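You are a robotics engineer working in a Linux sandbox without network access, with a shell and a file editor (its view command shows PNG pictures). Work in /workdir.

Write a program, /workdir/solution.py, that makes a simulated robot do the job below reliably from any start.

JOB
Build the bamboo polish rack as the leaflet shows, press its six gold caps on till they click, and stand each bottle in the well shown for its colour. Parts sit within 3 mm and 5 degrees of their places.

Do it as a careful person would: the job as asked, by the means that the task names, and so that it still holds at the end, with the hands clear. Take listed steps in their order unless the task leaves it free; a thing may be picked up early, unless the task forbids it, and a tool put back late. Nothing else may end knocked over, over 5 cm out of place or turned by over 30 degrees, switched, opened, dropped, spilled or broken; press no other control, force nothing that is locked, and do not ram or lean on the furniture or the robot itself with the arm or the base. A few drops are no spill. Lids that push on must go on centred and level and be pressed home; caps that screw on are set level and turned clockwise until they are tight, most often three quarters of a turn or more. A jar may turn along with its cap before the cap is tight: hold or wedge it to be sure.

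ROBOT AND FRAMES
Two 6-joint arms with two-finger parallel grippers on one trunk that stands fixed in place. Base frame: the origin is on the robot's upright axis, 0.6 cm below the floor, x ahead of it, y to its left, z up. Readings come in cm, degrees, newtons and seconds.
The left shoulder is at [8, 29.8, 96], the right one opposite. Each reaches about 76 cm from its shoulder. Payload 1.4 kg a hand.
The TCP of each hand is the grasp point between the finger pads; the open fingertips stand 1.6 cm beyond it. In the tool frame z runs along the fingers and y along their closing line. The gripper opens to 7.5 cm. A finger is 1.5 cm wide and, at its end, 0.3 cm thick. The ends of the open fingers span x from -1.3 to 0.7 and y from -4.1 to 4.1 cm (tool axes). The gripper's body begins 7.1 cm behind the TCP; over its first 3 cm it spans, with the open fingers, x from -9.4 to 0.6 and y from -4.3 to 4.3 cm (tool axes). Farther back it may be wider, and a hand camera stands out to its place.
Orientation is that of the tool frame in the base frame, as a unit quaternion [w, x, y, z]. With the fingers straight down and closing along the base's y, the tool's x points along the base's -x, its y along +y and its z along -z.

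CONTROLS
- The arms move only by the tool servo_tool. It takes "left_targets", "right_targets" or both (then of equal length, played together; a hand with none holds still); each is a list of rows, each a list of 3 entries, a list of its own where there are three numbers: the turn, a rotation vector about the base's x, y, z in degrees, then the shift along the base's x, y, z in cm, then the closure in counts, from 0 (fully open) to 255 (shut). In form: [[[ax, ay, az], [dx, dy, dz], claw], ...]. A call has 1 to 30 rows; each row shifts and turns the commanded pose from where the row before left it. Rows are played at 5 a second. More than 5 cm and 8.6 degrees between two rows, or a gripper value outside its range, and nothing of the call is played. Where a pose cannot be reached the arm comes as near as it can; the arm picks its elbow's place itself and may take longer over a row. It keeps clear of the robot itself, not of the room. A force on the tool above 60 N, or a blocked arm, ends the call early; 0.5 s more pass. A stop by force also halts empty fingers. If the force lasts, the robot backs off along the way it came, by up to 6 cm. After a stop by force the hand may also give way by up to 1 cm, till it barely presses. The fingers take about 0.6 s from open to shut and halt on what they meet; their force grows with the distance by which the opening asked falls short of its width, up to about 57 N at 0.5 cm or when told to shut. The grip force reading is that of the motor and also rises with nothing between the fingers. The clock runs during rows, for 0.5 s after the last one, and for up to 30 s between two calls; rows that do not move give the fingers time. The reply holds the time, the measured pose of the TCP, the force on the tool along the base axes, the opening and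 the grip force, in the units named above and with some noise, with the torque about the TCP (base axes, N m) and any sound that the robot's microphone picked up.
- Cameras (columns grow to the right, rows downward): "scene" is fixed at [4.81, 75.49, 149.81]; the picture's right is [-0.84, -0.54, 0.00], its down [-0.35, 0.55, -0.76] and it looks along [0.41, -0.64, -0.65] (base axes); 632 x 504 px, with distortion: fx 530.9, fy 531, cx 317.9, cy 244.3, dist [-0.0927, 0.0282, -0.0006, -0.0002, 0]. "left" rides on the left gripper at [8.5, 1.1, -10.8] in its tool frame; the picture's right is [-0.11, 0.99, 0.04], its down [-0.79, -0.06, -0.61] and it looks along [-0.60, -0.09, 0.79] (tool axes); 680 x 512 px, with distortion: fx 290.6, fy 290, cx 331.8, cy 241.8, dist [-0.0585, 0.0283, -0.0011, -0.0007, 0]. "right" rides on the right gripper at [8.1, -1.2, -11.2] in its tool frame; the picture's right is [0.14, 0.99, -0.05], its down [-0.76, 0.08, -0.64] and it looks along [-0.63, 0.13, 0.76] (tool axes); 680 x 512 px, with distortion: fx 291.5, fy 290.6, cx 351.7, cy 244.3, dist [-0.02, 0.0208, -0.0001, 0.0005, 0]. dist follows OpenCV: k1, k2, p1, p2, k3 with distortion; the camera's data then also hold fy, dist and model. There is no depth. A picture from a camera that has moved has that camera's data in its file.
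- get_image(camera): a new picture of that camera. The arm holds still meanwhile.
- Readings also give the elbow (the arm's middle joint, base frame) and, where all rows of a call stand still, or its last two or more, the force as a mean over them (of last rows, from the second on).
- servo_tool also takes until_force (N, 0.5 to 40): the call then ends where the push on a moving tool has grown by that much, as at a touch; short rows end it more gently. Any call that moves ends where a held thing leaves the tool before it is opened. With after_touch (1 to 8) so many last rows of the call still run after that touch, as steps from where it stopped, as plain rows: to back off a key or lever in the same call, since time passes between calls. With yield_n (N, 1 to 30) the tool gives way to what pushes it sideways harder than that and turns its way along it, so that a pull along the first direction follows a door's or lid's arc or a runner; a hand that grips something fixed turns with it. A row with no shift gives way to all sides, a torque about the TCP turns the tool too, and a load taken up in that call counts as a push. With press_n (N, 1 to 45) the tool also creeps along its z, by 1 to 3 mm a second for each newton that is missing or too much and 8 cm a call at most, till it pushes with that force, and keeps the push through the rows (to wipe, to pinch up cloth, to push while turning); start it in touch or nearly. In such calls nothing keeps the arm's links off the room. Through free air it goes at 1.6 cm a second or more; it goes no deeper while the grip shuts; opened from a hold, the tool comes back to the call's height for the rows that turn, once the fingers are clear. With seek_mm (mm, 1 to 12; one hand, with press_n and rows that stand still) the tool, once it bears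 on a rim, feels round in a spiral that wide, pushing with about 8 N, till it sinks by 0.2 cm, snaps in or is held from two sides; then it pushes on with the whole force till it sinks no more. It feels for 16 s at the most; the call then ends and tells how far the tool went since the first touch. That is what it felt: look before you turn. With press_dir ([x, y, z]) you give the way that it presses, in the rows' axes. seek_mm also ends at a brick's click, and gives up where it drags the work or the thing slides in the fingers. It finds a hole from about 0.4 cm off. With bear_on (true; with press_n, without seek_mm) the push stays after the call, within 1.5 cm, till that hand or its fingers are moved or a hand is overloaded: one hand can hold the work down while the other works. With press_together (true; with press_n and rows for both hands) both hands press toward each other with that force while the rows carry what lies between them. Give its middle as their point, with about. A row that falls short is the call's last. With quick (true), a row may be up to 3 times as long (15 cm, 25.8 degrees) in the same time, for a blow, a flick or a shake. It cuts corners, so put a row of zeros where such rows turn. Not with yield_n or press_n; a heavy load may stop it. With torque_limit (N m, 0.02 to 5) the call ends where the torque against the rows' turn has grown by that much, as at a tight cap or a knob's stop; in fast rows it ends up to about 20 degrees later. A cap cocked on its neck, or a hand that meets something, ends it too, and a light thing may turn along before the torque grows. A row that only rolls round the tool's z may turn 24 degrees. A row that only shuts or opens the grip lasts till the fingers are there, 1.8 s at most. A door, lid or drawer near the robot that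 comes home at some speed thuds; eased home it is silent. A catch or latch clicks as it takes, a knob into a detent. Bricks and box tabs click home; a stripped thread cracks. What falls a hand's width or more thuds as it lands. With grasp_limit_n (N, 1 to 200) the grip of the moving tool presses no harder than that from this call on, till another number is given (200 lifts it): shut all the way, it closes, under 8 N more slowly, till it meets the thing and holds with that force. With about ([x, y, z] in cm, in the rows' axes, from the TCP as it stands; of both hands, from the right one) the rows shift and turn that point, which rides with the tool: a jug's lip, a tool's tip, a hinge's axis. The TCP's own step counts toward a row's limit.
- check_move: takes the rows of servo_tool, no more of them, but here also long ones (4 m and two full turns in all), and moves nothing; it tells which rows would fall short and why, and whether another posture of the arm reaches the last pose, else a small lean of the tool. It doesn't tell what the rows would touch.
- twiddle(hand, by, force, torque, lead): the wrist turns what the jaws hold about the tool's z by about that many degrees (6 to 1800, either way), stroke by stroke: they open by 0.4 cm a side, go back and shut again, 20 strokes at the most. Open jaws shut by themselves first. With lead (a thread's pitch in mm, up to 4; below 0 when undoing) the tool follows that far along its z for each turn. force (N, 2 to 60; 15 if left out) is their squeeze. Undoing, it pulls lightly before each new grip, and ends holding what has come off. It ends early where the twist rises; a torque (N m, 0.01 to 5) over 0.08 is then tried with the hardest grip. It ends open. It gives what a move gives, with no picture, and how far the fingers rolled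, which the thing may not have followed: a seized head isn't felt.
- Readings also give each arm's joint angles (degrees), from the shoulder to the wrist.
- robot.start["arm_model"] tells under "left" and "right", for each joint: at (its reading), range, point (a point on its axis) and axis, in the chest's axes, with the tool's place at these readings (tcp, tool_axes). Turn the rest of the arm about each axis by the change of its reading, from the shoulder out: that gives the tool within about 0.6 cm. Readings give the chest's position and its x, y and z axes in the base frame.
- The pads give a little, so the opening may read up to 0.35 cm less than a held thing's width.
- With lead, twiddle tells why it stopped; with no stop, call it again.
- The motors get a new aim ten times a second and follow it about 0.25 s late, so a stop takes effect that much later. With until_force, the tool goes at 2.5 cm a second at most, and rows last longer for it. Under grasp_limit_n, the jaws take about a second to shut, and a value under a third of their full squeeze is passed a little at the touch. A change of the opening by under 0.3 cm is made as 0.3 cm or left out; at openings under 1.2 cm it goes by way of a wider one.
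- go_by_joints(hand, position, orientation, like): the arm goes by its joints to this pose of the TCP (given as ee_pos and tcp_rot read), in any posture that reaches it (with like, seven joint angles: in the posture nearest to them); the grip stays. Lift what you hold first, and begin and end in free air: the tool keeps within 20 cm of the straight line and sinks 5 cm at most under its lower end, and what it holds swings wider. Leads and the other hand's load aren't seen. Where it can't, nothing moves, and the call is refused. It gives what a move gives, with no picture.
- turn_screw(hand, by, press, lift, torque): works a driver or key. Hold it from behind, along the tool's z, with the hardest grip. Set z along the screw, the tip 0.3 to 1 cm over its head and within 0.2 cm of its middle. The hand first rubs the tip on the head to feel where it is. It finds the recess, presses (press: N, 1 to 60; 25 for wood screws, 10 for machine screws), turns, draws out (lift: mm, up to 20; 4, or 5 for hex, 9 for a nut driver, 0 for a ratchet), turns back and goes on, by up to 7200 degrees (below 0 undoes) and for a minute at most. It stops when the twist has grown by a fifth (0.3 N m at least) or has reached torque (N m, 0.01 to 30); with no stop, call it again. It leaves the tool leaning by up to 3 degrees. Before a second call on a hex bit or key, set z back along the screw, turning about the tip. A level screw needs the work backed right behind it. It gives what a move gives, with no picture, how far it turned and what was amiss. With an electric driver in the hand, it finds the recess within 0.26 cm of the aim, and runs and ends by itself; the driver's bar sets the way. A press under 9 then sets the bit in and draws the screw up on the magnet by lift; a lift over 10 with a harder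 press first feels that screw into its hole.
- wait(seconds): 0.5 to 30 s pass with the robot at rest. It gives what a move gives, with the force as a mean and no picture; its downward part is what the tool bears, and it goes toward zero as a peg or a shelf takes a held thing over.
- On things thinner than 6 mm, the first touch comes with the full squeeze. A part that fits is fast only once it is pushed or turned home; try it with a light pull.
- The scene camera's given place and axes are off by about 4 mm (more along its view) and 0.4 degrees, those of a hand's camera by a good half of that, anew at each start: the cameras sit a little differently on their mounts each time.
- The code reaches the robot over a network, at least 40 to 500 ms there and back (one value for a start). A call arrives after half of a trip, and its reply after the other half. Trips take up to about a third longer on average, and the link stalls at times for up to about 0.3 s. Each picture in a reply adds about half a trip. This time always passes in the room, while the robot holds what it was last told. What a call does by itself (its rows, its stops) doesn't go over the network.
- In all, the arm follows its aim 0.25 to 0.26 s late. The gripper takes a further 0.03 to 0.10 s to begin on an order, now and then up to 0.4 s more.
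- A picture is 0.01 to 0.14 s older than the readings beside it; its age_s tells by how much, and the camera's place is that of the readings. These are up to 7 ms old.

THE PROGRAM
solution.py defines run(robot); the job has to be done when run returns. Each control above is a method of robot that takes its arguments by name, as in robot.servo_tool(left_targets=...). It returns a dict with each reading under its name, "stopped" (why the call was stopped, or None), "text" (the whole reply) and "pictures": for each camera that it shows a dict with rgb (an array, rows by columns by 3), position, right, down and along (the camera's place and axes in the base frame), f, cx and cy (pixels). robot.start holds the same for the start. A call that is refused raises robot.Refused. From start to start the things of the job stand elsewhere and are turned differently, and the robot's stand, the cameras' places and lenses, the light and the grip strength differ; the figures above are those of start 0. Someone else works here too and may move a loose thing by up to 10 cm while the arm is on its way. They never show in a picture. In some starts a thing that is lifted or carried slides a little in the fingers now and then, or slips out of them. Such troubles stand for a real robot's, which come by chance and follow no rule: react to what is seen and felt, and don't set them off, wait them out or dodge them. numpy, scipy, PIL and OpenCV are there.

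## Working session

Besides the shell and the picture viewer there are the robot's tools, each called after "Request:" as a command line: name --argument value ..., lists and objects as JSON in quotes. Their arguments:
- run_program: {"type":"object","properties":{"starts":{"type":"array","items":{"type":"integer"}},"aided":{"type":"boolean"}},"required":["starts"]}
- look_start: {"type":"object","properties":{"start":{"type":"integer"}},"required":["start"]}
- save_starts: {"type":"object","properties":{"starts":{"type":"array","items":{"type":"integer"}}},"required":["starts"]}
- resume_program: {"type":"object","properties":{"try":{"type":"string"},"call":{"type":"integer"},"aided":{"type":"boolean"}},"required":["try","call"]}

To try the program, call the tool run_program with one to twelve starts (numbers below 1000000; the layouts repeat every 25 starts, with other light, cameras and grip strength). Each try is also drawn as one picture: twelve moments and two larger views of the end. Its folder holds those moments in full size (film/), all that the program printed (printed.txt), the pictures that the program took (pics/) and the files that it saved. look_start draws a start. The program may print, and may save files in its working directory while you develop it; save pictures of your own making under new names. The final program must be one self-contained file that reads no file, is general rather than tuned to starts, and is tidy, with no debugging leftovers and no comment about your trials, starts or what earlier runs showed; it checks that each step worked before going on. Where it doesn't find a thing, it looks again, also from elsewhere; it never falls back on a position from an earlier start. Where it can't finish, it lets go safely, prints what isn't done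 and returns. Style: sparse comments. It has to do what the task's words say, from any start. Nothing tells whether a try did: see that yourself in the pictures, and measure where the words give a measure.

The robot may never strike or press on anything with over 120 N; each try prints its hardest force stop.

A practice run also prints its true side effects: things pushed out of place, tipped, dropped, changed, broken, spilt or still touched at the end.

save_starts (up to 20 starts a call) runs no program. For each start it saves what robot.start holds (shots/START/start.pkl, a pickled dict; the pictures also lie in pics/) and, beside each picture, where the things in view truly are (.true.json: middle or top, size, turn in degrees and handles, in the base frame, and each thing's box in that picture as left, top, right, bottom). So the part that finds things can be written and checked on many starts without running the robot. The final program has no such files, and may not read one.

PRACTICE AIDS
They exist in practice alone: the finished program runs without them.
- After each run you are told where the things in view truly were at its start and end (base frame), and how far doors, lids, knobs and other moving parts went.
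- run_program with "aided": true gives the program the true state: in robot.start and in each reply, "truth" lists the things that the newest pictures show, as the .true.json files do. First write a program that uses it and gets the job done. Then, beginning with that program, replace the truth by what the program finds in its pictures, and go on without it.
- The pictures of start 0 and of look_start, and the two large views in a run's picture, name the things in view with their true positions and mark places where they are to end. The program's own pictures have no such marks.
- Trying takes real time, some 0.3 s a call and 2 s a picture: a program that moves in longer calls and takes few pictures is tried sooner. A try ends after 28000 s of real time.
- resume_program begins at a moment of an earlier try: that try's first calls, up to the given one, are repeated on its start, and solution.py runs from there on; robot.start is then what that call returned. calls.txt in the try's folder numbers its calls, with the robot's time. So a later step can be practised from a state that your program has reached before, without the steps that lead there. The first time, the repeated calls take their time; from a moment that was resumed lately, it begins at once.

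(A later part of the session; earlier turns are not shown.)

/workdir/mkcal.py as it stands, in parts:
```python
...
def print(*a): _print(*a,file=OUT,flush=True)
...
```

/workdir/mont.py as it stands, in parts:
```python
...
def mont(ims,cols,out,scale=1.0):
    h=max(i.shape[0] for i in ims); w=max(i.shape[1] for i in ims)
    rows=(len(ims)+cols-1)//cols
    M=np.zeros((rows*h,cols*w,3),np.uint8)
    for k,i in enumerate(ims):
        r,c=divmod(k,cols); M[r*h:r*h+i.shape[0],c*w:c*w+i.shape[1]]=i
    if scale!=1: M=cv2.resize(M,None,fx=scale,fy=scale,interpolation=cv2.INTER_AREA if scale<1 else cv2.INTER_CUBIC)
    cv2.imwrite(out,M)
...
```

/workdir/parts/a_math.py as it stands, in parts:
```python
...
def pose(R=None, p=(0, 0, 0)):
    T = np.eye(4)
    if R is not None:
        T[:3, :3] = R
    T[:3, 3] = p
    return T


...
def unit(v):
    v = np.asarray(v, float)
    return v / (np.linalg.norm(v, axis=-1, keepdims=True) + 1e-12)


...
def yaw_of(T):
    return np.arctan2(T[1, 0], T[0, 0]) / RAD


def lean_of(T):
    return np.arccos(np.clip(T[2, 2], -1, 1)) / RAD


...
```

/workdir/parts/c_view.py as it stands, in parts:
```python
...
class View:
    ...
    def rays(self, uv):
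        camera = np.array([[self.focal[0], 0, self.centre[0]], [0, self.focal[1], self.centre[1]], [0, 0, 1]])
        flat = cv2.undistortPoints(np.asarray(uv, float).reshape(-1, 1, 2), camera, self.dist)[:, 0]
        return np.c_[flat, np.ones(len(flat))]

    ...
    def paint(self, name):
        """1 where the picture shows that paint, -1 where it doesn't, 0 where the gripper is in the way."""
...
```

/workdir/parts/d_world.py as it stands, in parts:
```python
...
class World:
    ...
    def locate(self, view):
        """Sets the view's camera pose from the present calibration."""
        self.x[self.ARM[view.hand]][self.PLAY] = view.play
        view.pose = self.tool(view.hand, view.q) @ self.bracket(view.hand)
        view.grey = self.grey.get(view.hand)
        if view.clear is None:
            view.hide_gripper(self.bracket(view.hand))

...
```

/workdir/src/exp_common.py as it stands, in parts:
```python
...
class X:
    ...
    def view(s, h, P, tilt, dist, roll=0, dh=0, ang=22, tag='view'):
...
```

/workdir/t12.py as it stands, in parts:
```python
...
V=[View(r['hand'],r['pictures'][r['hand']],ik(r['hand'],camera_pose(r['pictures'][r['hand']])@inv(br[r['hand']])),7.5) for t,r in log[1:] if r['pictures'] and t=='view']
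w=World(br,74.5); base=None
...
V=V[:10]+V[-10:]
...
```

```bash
            apart = all(other.distance(apply(inv(U), inside) / self.scale).min() > 0.1
                        for other, U in placed + [(shape, U) for U, _ in found])
            if paint > least[0] and edge > least[1] and apart and len(found) < most:
                found.append((T, 0.5 * paint + edge))
        return found

    def plausible(self, shape, guesses, views, masks):
        """Indices of the best guesses by a quick test of a few inner points."""
        name, core = next(iter(shape.core.items()))
        order = np.argsort(-np.linalg.norm(core - core.mean(0), axis=1))
        keep, total = np.arange(len(guesses)), np.zeros(len(guesses))
        for point in core[order] * self.scale:
            if len(keep) < 1500:
                break
            spots = guesses[keep, :3, :3] @ point + guesses[keep, :3, 3]
            votes = np.array([view.at(view.paint(name) * mask, view.pixels(spots)) for view, mask in zip(views, masks)])
            total[keep] += votes.sum(0) / (np.abs(votes).sum(0) + 0.3)
            keep = keep[total[keep] >= np.quantile(total[keep], 0.55)]
        return keep[:6000]

    @staticmethod
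    def best_views(views, T, most=6):
        def cost(view):
            blocked = not view.at(view.clear, view.pixels(T[:3, 3]))
            return np.linalg.norm(view.pose[:3, 3] - T[:3, 3]) + 100 * blocked
        return sorted(views, key=cost)[:most]


def lone_edges(uv, normal):
    """Leaves out edges that run so close beside another that the picture merges them."""
    keep = np.ones(len(uv), bool)
    if len(uv) > 1:
        a, b = cKDTree(uv).query_pairs(12, output_type="ndarray").T
        gap = np.abs(((uv[a] - uv[b]) * normal[a]).sum(1))
        twins = (np.abs((normal[a] * normal[b]).sum(1)) > 0.985) & (gap > 0.8) & (gap < 2.8)
        keep[a[twins]] = keep[b[twins]] = False
    return keep
EOF
cat > build.py <<'EOF'
import glob,sys
def source(dev=True):
    s=''.join(open(f).read() for f in sorted(glob.glob('/workdir/parts/[a-y]_*.py')))
    if dev: return s+open('/workdir/parts/z_dev.py').read()
    return ''.join(l for l in s.splitlines(True) if not l.rstrip().endswith('# dev'))
if __name__=='__main__':
    a=sys.argv[1:]
    s=source('final' not in a)
    for x in a:
        if x.endswith('.py'): s+=open(x).read()
        elif '=' in x: s+=x+'\n'
    open('/workdir/solution.py','w').write(s); compile(s,'solution.py','exec'); print(len(s.splitlines()),'lines')
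EOF
cat > parts/z_dev.py <<'EOF'
EOF
cat > lib.py <<'EOF'
import build,pickle,time,glob,json,os,sys
open('/workdir/v/sol.py','w').write(build.source()); sys.path.insert(0,'/workdir/v')
import sol
from sol import *
from mont import mont
from tab import truth
np.set_printoptions(precision=2,suppress=True,linewidth=170)
def overlay(w,view,z=1,mask=True):
    im=view.rgb[...,::-1].copy()
    if mask: im[cv2.morphologyEx(view.clear.astype(np.uint8),cv2.MORPH_GRADIENT,np.ones((2,2)))>0]=(255,100,0)
    im=cv2.resize(im,None,fx=z,fy=z,interpolation=cv2.INTER_CUBIC); tool=view.pose@inv(w.bracket(view.hand))
    th=[t for t in w.things if not t.lost and (t.carrier==view.hand or t.carrier not in SIGN)]
    pl=[(t.shape,w.place_of(t,tool)) for t in th]
    for t,(s,T) in zip(th,pl):
        p,uv,n=w.visible_outline(view,s,T,pl)
        if not len(uv): continue
        d,f=view.find_edges(uv,n,np.full(len(uv),2.))
        for u,g in zip(uv,f&(abs(d)<1.2)): cv2.circle(im,tuple((((u+.5)*z-.5)*16).round().astype(int)),12,(0,255,0) if g else (0,0,255),-1,cv2.LINE_AA,4)
    return im
EOF
cat > t12.py <<'EOF'
from lib import *
def camera_pose(c):
    u,_,v=np.linalg.svd(np.array([c['right'],c['down'],c['along']]).T); return pose(u@v,c['position'])
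s=int(sys.argv[1]); log=pickle.load(open(f'runs/005_start{s}/log.pkl','rb')); st=log[0][1]
br={h:inv(read_pose(st,h))@camera_pose(st['pictures'][h]) for h in SIGN}
print(repr(st['pictures']['left']['right'].tolist()),st['pictures']['left']['position'].tolist())
V=[View(r['hand'],r['pictures'][r['hand']],ik(r['hand'],camera_pose(r['pictures'][r['hand']])@inv(br[r['hand']])),7.5) for t,r in log[1:] if r['pictures'] and t=='view']
w=World(br,74.5); base=None
for h in SIGN:
    W=[v for v in V if v.hand==h]
    for v in W: w.locate(v)
    g=lattice(np.arange(32,52,1.),np.arange(-30,30,1.),[0]); 
    w.grey[h]=np.median(np.vstack([v.at(v.tones(),v.pixels(g))[v.at(v.clear,v.pixels(g))] for v in W]),0); print(w.grey)
    for v in W: w.locate(v)
    if base is None:
        t=time.time(); f=w.search(BASE,[W[1]],BASE.rests,1,(20,70,-35,35),(3,3,4,1,1,1),(.5,.1)); print(f,time.time()-t)
        T=f[0][0]; base=w.add(BASE,pose(rz(yaw_of(T)),T[:3,3]*(1,1,0)),on_table(1.5,4)); w.observe(W[1]); print(base.fit)
    for v in W[:14]:
        t=time.time(); w.observe(v); print(round(base.fit or 0,2),round(time.time()-t,2),end=' | ')
    print(w.x[:2],w.x[w.ARM[h]],base.local[:3,3],yaw_of(base.local))
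V=V[:10]+V[-10:]
for v in V: w.locate(v)
for sh,n in((SHELF,3),(SIDE,2),(BOTTLE,9),(CAP,6)):
    t=time.time(); f=w.search(sh,V,sh.rests[:1],n,(16,75,-60,60)); print(sh.name,time.time()-t)
    for T,sc in f: print('  ',T[:3,3],round(yaw_of(T)),round(sc,2)); w.add(sh,T,on_table(.3,2)+(0,0,0,0,0,.1*(sh is SIDE))).in_holder=sh is SIDE
for v in V:
    t=time.time(); w.observe(v); print(np.array([t.fit if t.fit is not None else -1 for t in w.things]),round(time.time()-t,2))
for t in truth(s): print(t['name'],t['centre'],t['yaw'],end='; ')
for v in V: w.locate(v)
mont([overlay(w,v) for v in V[1::4]],3,'v/m.png')
EOF
python3 t12.py 4
```

```text
[0.1642, 0.9864, 0.0012] [23.54, 12.05, 107.94]
{'left': array([ 0.02, -0.  ,  4.72], dtype=float32)}
[(array([[-0.21, -0.98, -0.03, 51.42],
       [ 0.98, -0.21,  0.03, -3.98],
       [-0.03, -0.02,  1.  ,  0.46],
       [ 0.  ,  0.  ,  0.  ,  1.  ]]), np.float64(1.3200057186427754))] 0.13119935989379883
0.9647058823529412
0.93 0.08 | 0.96 0.05 | 0.92 0.08 | 0.95 0.01 | 0.92 0.08 | 0.93 0.01 | 0.96 0.01 | 0.97 0.01 | 0.98 0.01 | 0.88 0.01 | 0.92 0.01 | 0.98 0.01 | 0.94 0.01 | 0.99 0.01 | [75.01  0.95] [ 0.14 -0.15  0.01  1.99  1.41  0.1   0.36  0.29  3.8   6.04  0.36 -0.37  0.    0.85  0.1  -0.45 -0.02  0.08  0.13 -0.15  0.24  0.2  -0.05  0.    0.    0.02 -0.    0.01] [50.46 -3.38  0.  ] 101.83630675509013
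{'left': array([ 0.02, -0.  ,  4.72], dtype=float32), 'right': array([-0.04, -0.11,  4.98], dtype=float32)}
1.0 0.08 | 1.0 0.01 | 0.97 0.01 | 0.97 0.01 | 0.99 0.01 | 1.0 0.01 | 0.98 0.01 | 0.98 0.01 | 0.94 0.01 | 0.98 0.01 | 0.98 0.01 | 1.0 0.01 | 0.98 0.01 | 0.98 0.01 | [75.    0.95] [ 0.01 -0.01 -0.18 -2.2   0.9  -1.87  0.37  0.3   4.2   5.05 -0.15 -0.41  0.   -0.97  0.22 -0.12 -0.14  0.03  0.02 -0.06  0.15  0.08  0.08 -0.01 -0.01 -0.01 -0.05 -0.03] [50.62 -3.25 -0.  ] 102.02111088910162
shelf 1.0479788780212402
   [ 51.09 -31.89  -0.04] 92 1.36
   [ 43.42 -32.81  -0.02] 96 1.36
   [ 35.23 -37.74   0.07] 106 1.32
side 0.9116485118865967
   [53.7  24.01  0.49] 160 1.25
   [58.37 22.3   0.51] 160 1.16
bottle 0.79937744140625
   [31.89 26.32  0.28] 1 1.33
   [46.52 40.37 -0.18] -1 1.23
   [29.06 11.45  0.01] 4 1.21
   [36.56 22.96  0.21] -2 1.19
   [30.34 -2.18  0.02] -2 1.17
   [37.6   8.51 -0.06] -2 1.17
   [38.26 14.58  0.01] -2 1.0
cap 0.9292330741882324
   [ 67.05 -30.1    0.01] 3 1.19
   [ 66.19 -34.89  -0.03] 0 1.17
   [ 74.58 -35.6   -0.14] -1 1.16
   [ 61.52 -37.96  -0.05] -1 1.16
   [ 70.41 -27.91  -0.08] 4 1.15
   [ 57.33 -21.53  -0.02] 2 1.14
[ 0.91  0.97 -1.   -1.    0.9   0.89 -1.   -1.   -1.   -1.   -1.    0.81 -1.   -1.   -1.   -1.   -1.   -1.    0.81] 0.18
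[ 0.96  0.99  1.   -1.    0.89  0.85 -1.   -1.   -1.   -1.    1.    0.78  0.89 -1.   -1.   -1.   -1.   -1.    0.75] 0.15
[ 0.94 -1.   -1.   -1.    0.84  0.79 -1.   -1.   -1.   -1.    0.82  0.88  0.85 -1.   -1.   -1.   -1.   -1.    0.75] 0.06
[ 0.96 -1.   -1.   -1.    0.87  0.89 -1.   -1.   -1.   -1.    0.91  0.89 -1.   -1.   -1.   -1.   -1.   -1.    0.75] 0.05
[ 0.91  0.94  0.98  0.96  0.97  0.83 -1.   -1.   -1.   -1.   -1.   -1.   -1.   -1.   -1.   -1.   -1.    0.94 -1.  ] 0.09
[ 0.95  0.94  0.94 -1.   -1.   -1.   -1.   -1.    0.57 -1.    0.98  0.86  0.21  0.88 -1.   -1.   -1.    0.5  -1.  ] 0.11
[ 0.95 -1.   -1.   -1.    0.9   0.86 -1.   -1.    0.76 -1.    0.96  0.95  0.31 -1.   -1.   -1.   -1.   -1.   -1.  ] 0.05
[ 0.97 -1.   -1.   -1.   -1.   -1.   -1.   -1.    0.81 -1.   -1.    1.    0.83  0.62  0.69 -1.   -1.    0.69 -1.  ] 0.07
[ 0.99  0.98 -1.   -1.   -1.   -1.   -1.   -1.   -1.   -1.    0.88 -1.   -1.    0.69  0.62 -1.    0.71  0.75  0.56] 0.07
[ 0.9   0.95  0.96 -1.    0.84  0.69 -1.   -1.   -1.   -1.   -1.    0.94  0.43 -1.   -1.   -1.   -1.   -1.    0.81] 0.06
[ 0.96  0.99  0.97 -1.   -1.   -1.    0.91 -1.    0.88  0.98  0.85  0.98  0.93  0.69  0.75  0.81  0.88  0.62  0.62] 0.12
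[ 0.99  0.98  0.99  0.97 -1.   -1.   -1.   -1.   -1.   -1.   -1.   -1.   -1.    0.62  0.62  0.77  0.69  0.69  0.62] 0.06
[ 0.93  0.91 -1.   -1.    0.95  0.92  0.8  -1.    0.9   0.98 -1.    0.91  0.97 -1.   -1.   -1.   -1.    0.88  0.94] 0.07
[ 1.    1.    0.98  0.97 -1.   -1.   -1.   -1.   -1.   -1.   -1.   -1.   -1.    0.56  0.56 -1.    0.62  0.69  0.62] 0.05
[ 0.99  1.    1.    0.94 -1.   -1.   -1.   -1.   -1.   -1.    1.    0.83  0.75  0.56 -1.   -1.    1.    0.75  0.62] 0.07
[ 0.92  0.99  0.97 -1.    0.91  0.83 -1.    0.84 -1.   -1.   -1.    0.93  0.64 -1.   -1.   -1.    0.88 -1.    1.  ] 0.1
[ 0.99  0.97  1.    0.96 -1.    0.94 -1.   -1.   -1.   -1.    0.71 -1.   -1.    0.56  0.67 -1.   -1.    0.62  0.62] 0.06
[ 0.98  0.99  0.99 -1.    0.88  0.85 -1.   -1.   -1.   -1.    0.44  0.92 -1.   -1.   -1.   -1.   -1.    0.75 -1.  ] 0.06
[ 1.    0.99  1.    0.98 -1.   -1.   -1.   -1.   -1.   -1.   -1.   -1.   -1.    0.56  0.69 -1.    0.75  0.81  0.62] 0.05
[ 0.95  0.99  1.   -1.    0.81  0.91 -1.   -1.   -1.    0.89  0.57  0.91  0.84  0.69  0.81  0.81  0.88  0.69  0.69] 0.08
rack base [50.5, -3.1, 76.2] -78.0; stepped side [53.5, 24.1, 80.6] 160.0; stepped side [58.1, 22.4, 80.6] 160.0; bamboo shelf [35.3, -37.6, 75.9] -74.0; gel polish bottle [31.8, 27.0, 78.7] -92.0; gel polish bottle [36.6, 23.4, 78.7] 134.0; gel polish bottle [37.5, 8.6, 78.7] -114.0; bamboo shelf [43.4, -32.5, 75.9] -83.0; gel polish bottle [29.0, 11.5, 78.7] -86.0; gel polish bottle [38.2, 14.6, 78.7] 40.0; gel polish bottle [46.4, 39.4, 78.7] 125.0; bamboo shelf [51.0, -31.6, 75.9] -88.0; gel polish bottle [36.6, 31.0, 78.7] 84.0; gel polish bottle [30.3, -2.0, 78.7] 71.0; gel polish bottle [37.2, 38.6, 78.7] 161.0; locking cap [61.6, -37.7, 76.1] -120.0; 
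```

View /workdir/v/m.png

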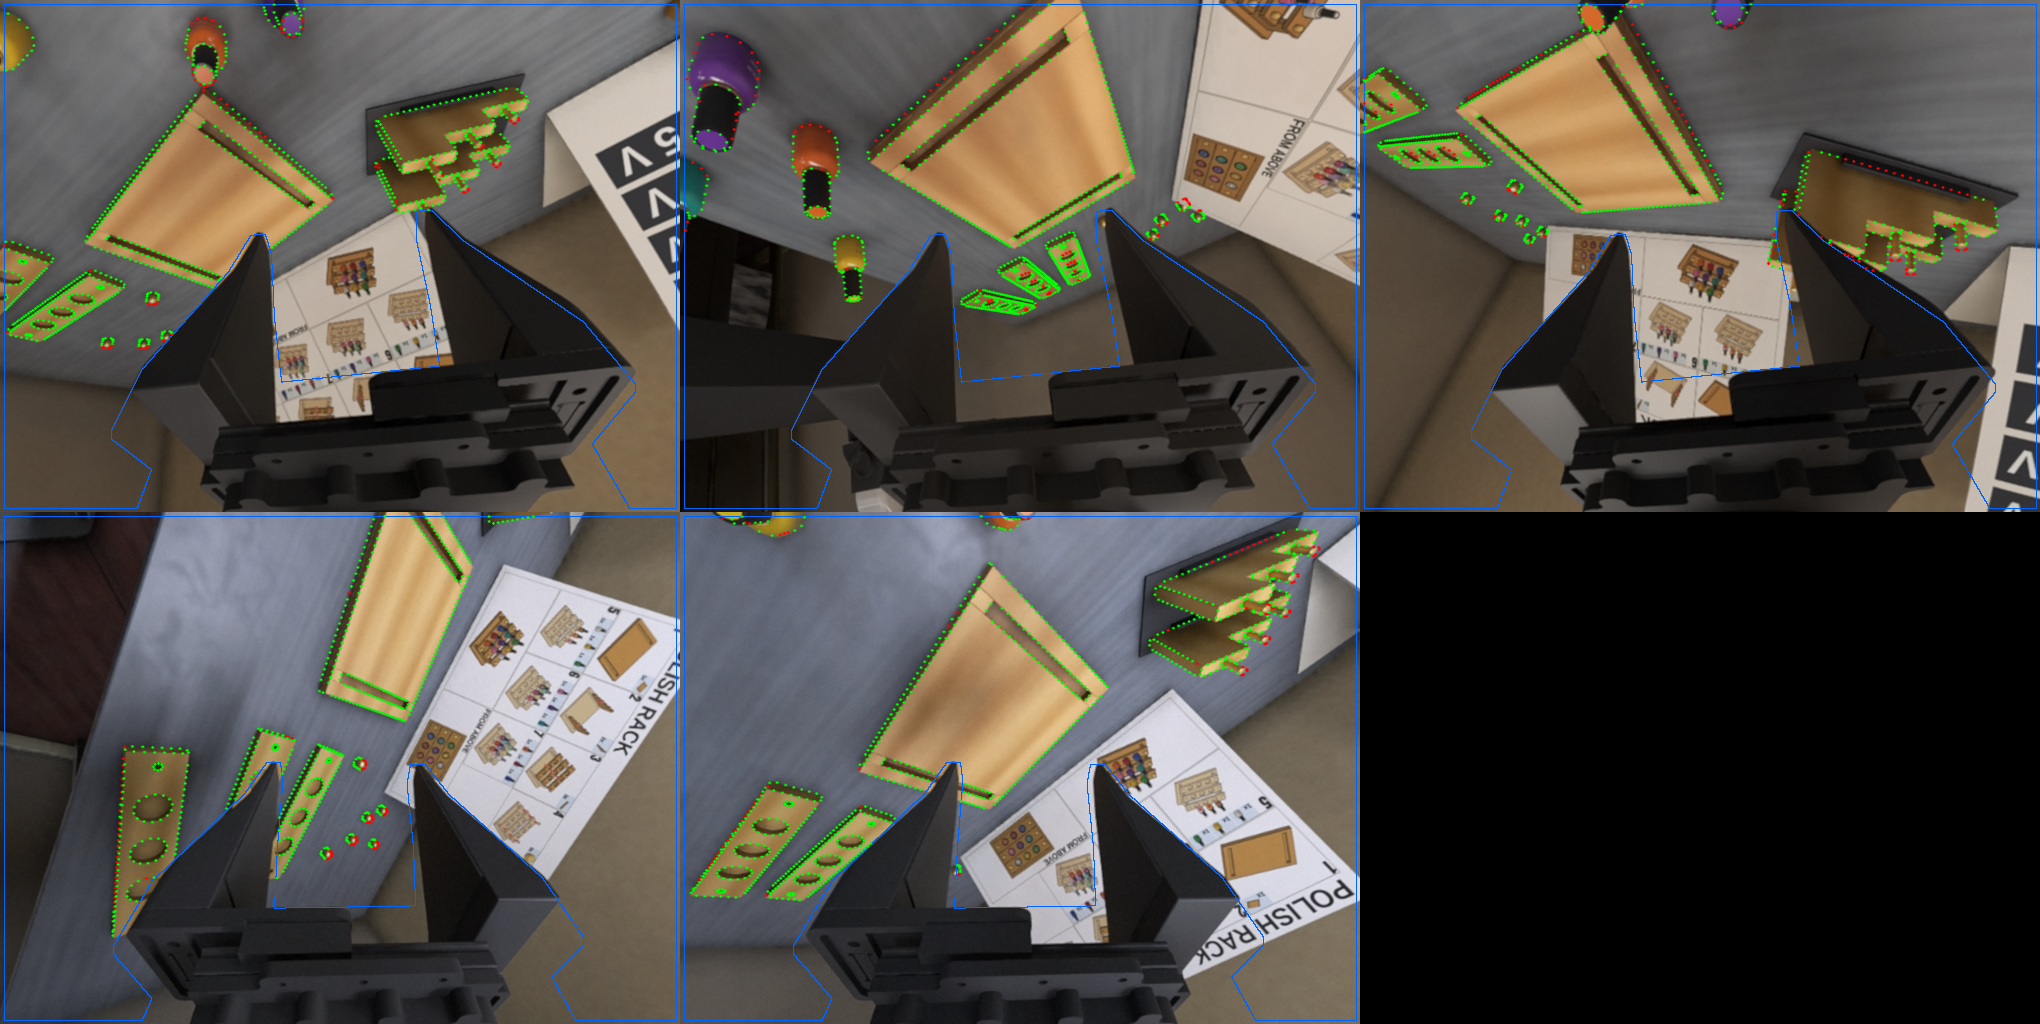

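```bash
cd /workdir && cat > parts/e_leaflet.py <<'EOF'


# ---------------------------------------------------------------- the leaflet

PLAN_SIZE = np.array([9.0, 6.9])


def brown_quads(view):
    """Corners of four-sided brown drawings on paper: top left, top right, bottom right, bottom left."""
    brown = cv2.morphologyEx((view.paint("wood") > 0).astype(np.uint8), cv2.MORPH_CLOSE, np.ones((3, 3)))
    for contour in cv2.findContours(brown, cv2.RETR_LIST, cv2.CHAIN_APPROX_NONE)[0]:
        if cv2.contourArea(contour) < 400:
            continue
        hull = cv2.convexHull(contour)
        corners = cv2.approxPolyDP(hull, 0.04 * cv2.arcLength(hull, True), True)[:, 0].astype(np.float32)
        if len(corners) != 4 or not 0.9 < cv2.contourArea(contour) / cv2.contourArea(corners) < 1.15:
            continue
        rim = contour[:, 0] + 5 * unit(contour[:, 0] - corners.mean(0))
        if np.mean(view.at(view.paint("wood"), rim) < 0) < 0.9:
            continue
        if cv2.contourArea(corners, True) < 0:
            corners = corners[::-1]
        rise = (unit(view.rays(corners)) @ view.pose[:3, :3].T)[:, 2]
        yield np.roll(corners, -np.argmax(rise + np.roll(rise, -1)), 0)


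def flattened(view, corners):
    """The drawing as seen square on, ten pixels to a centimetre of the rack."""
    square = np.float32([(0, 0), (236, 0), (236, 180), (0, 180)])
    return cv2.warpPerspective(view.rgb, cv2.getPerspectiveTransform(corners, square), (237, 181), flags=cv2.INTER_CUBIC)
EOF
cat > t13.py <<'EOF'
import sys
ims=[]
for s_ in '1','4','10':
    sys.argv=['',s_]; import io,contextlib
    with contextlib.redirect_stdout(io.StringIO()): exec(open('t12.py').read().split('V=V[:10]')[0])
    L=[]
    for v in V:
        w.locate(v)
        for c in brown_quads(v):
            o=np.array([(-1,1,0),(1,1,0),(1,-1,0),(-1,-1,0)])*np.r_[PLAN_SIZE/2,0]
            ok,r,t=cv2.solvePnP(o,v.rays(c)[:,:2].copy(),np.eye(3),None,flags=cv2.SOLVEPNP_IPPE); T=v.pose@pose(cv2.Rodrigues(r)[0],t[:,0])
            if 50<lean_of(T)<85 and T[2,3]<9: L.append((np.linalg.norm(t),T,flattened(v,c)[...,::-1],v,c))
    L.sort(key=lambda l:l[0])
    for l in L[:5]: print(s_,round(l[0]),l[1][:3,3],l[1][:3,2],round(yaw_of(l[1]))); ims.append(l[2])
    P=[]
    for k in range(4):
        A=0;b=0
        for l in L[:8]:
            d=unit(l[3].pose[:3,:3]@l[3].rays(l[4])[k]); M=np.eye(3)-np.outer(d,d); A=A+M; b=b+M@l[3].pose[:3,3]
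        P.append(np.linalg.solve(A,b))
    print(np.linalg.norm(P-np.roll(P,1,0),axis=1),base.local[:3,3])
mont(ims,5,'v/m.png',1.5)
EOF
python3 t13.py
```

```text
1 41 [67.93 -7.56  1.98] [-0.87 -0.08  0.49] -84
1 43 [65.64 -5.16  4.08] [-0.89 -0.35  0.29] -72
1 47 [67.78 -8.51  1.44] [-0.86 -0.1   0.5 ] -83
1 47 [68.78 -7.67  0.97] [-0.82 -0.1   0.57] -83
1 51 [69.76 -7.93  1.27] [-0.87 -0.08  0.49] -84
[6.18 8.17 7.46 9.81] [45.68  0.72  0.  ]
4 35 [ 42.05 -16.94   8.02] [-0.96  0.18  0.22] -107
4 41 [ 70.46 -14.66   3.39] [-0.86 -0.08  0.5 ] -85
4 43 [ 70.84 -12.57   3.05] [-0.86 -0.06  0.51] -86
4 43 [ 71.09 -13.49   3.15] [-0.93 -0.09  0.37] -84
4 43 [ 70.32 -14.71   3.6 ] [-0.86 -0.1   0.5 ] -84
[5.51 5.79 5.24 5.45] [50.62 -3.25 -0.  ]
10 36 [ 23.48 -16.85   7.35] [-0.93  0.31  0.19] -114
10 36 [ 29.75 -17.21   7.2 ] [-0.94  0.24  0.22] -111
10 39 [ 35.48 -19.64   6.39] [-0.98  0.13  0.16] -102
10 40 [ 34.79 -19.63   6.19] [0.83 0.47 0.29] 128
10 43 [ 59.94 -16.51   1.81] [-0.86  0.01  0.51] -91
[2.78 1.31 1.9  2.58] [39.21 -3.63  0.  ]
```

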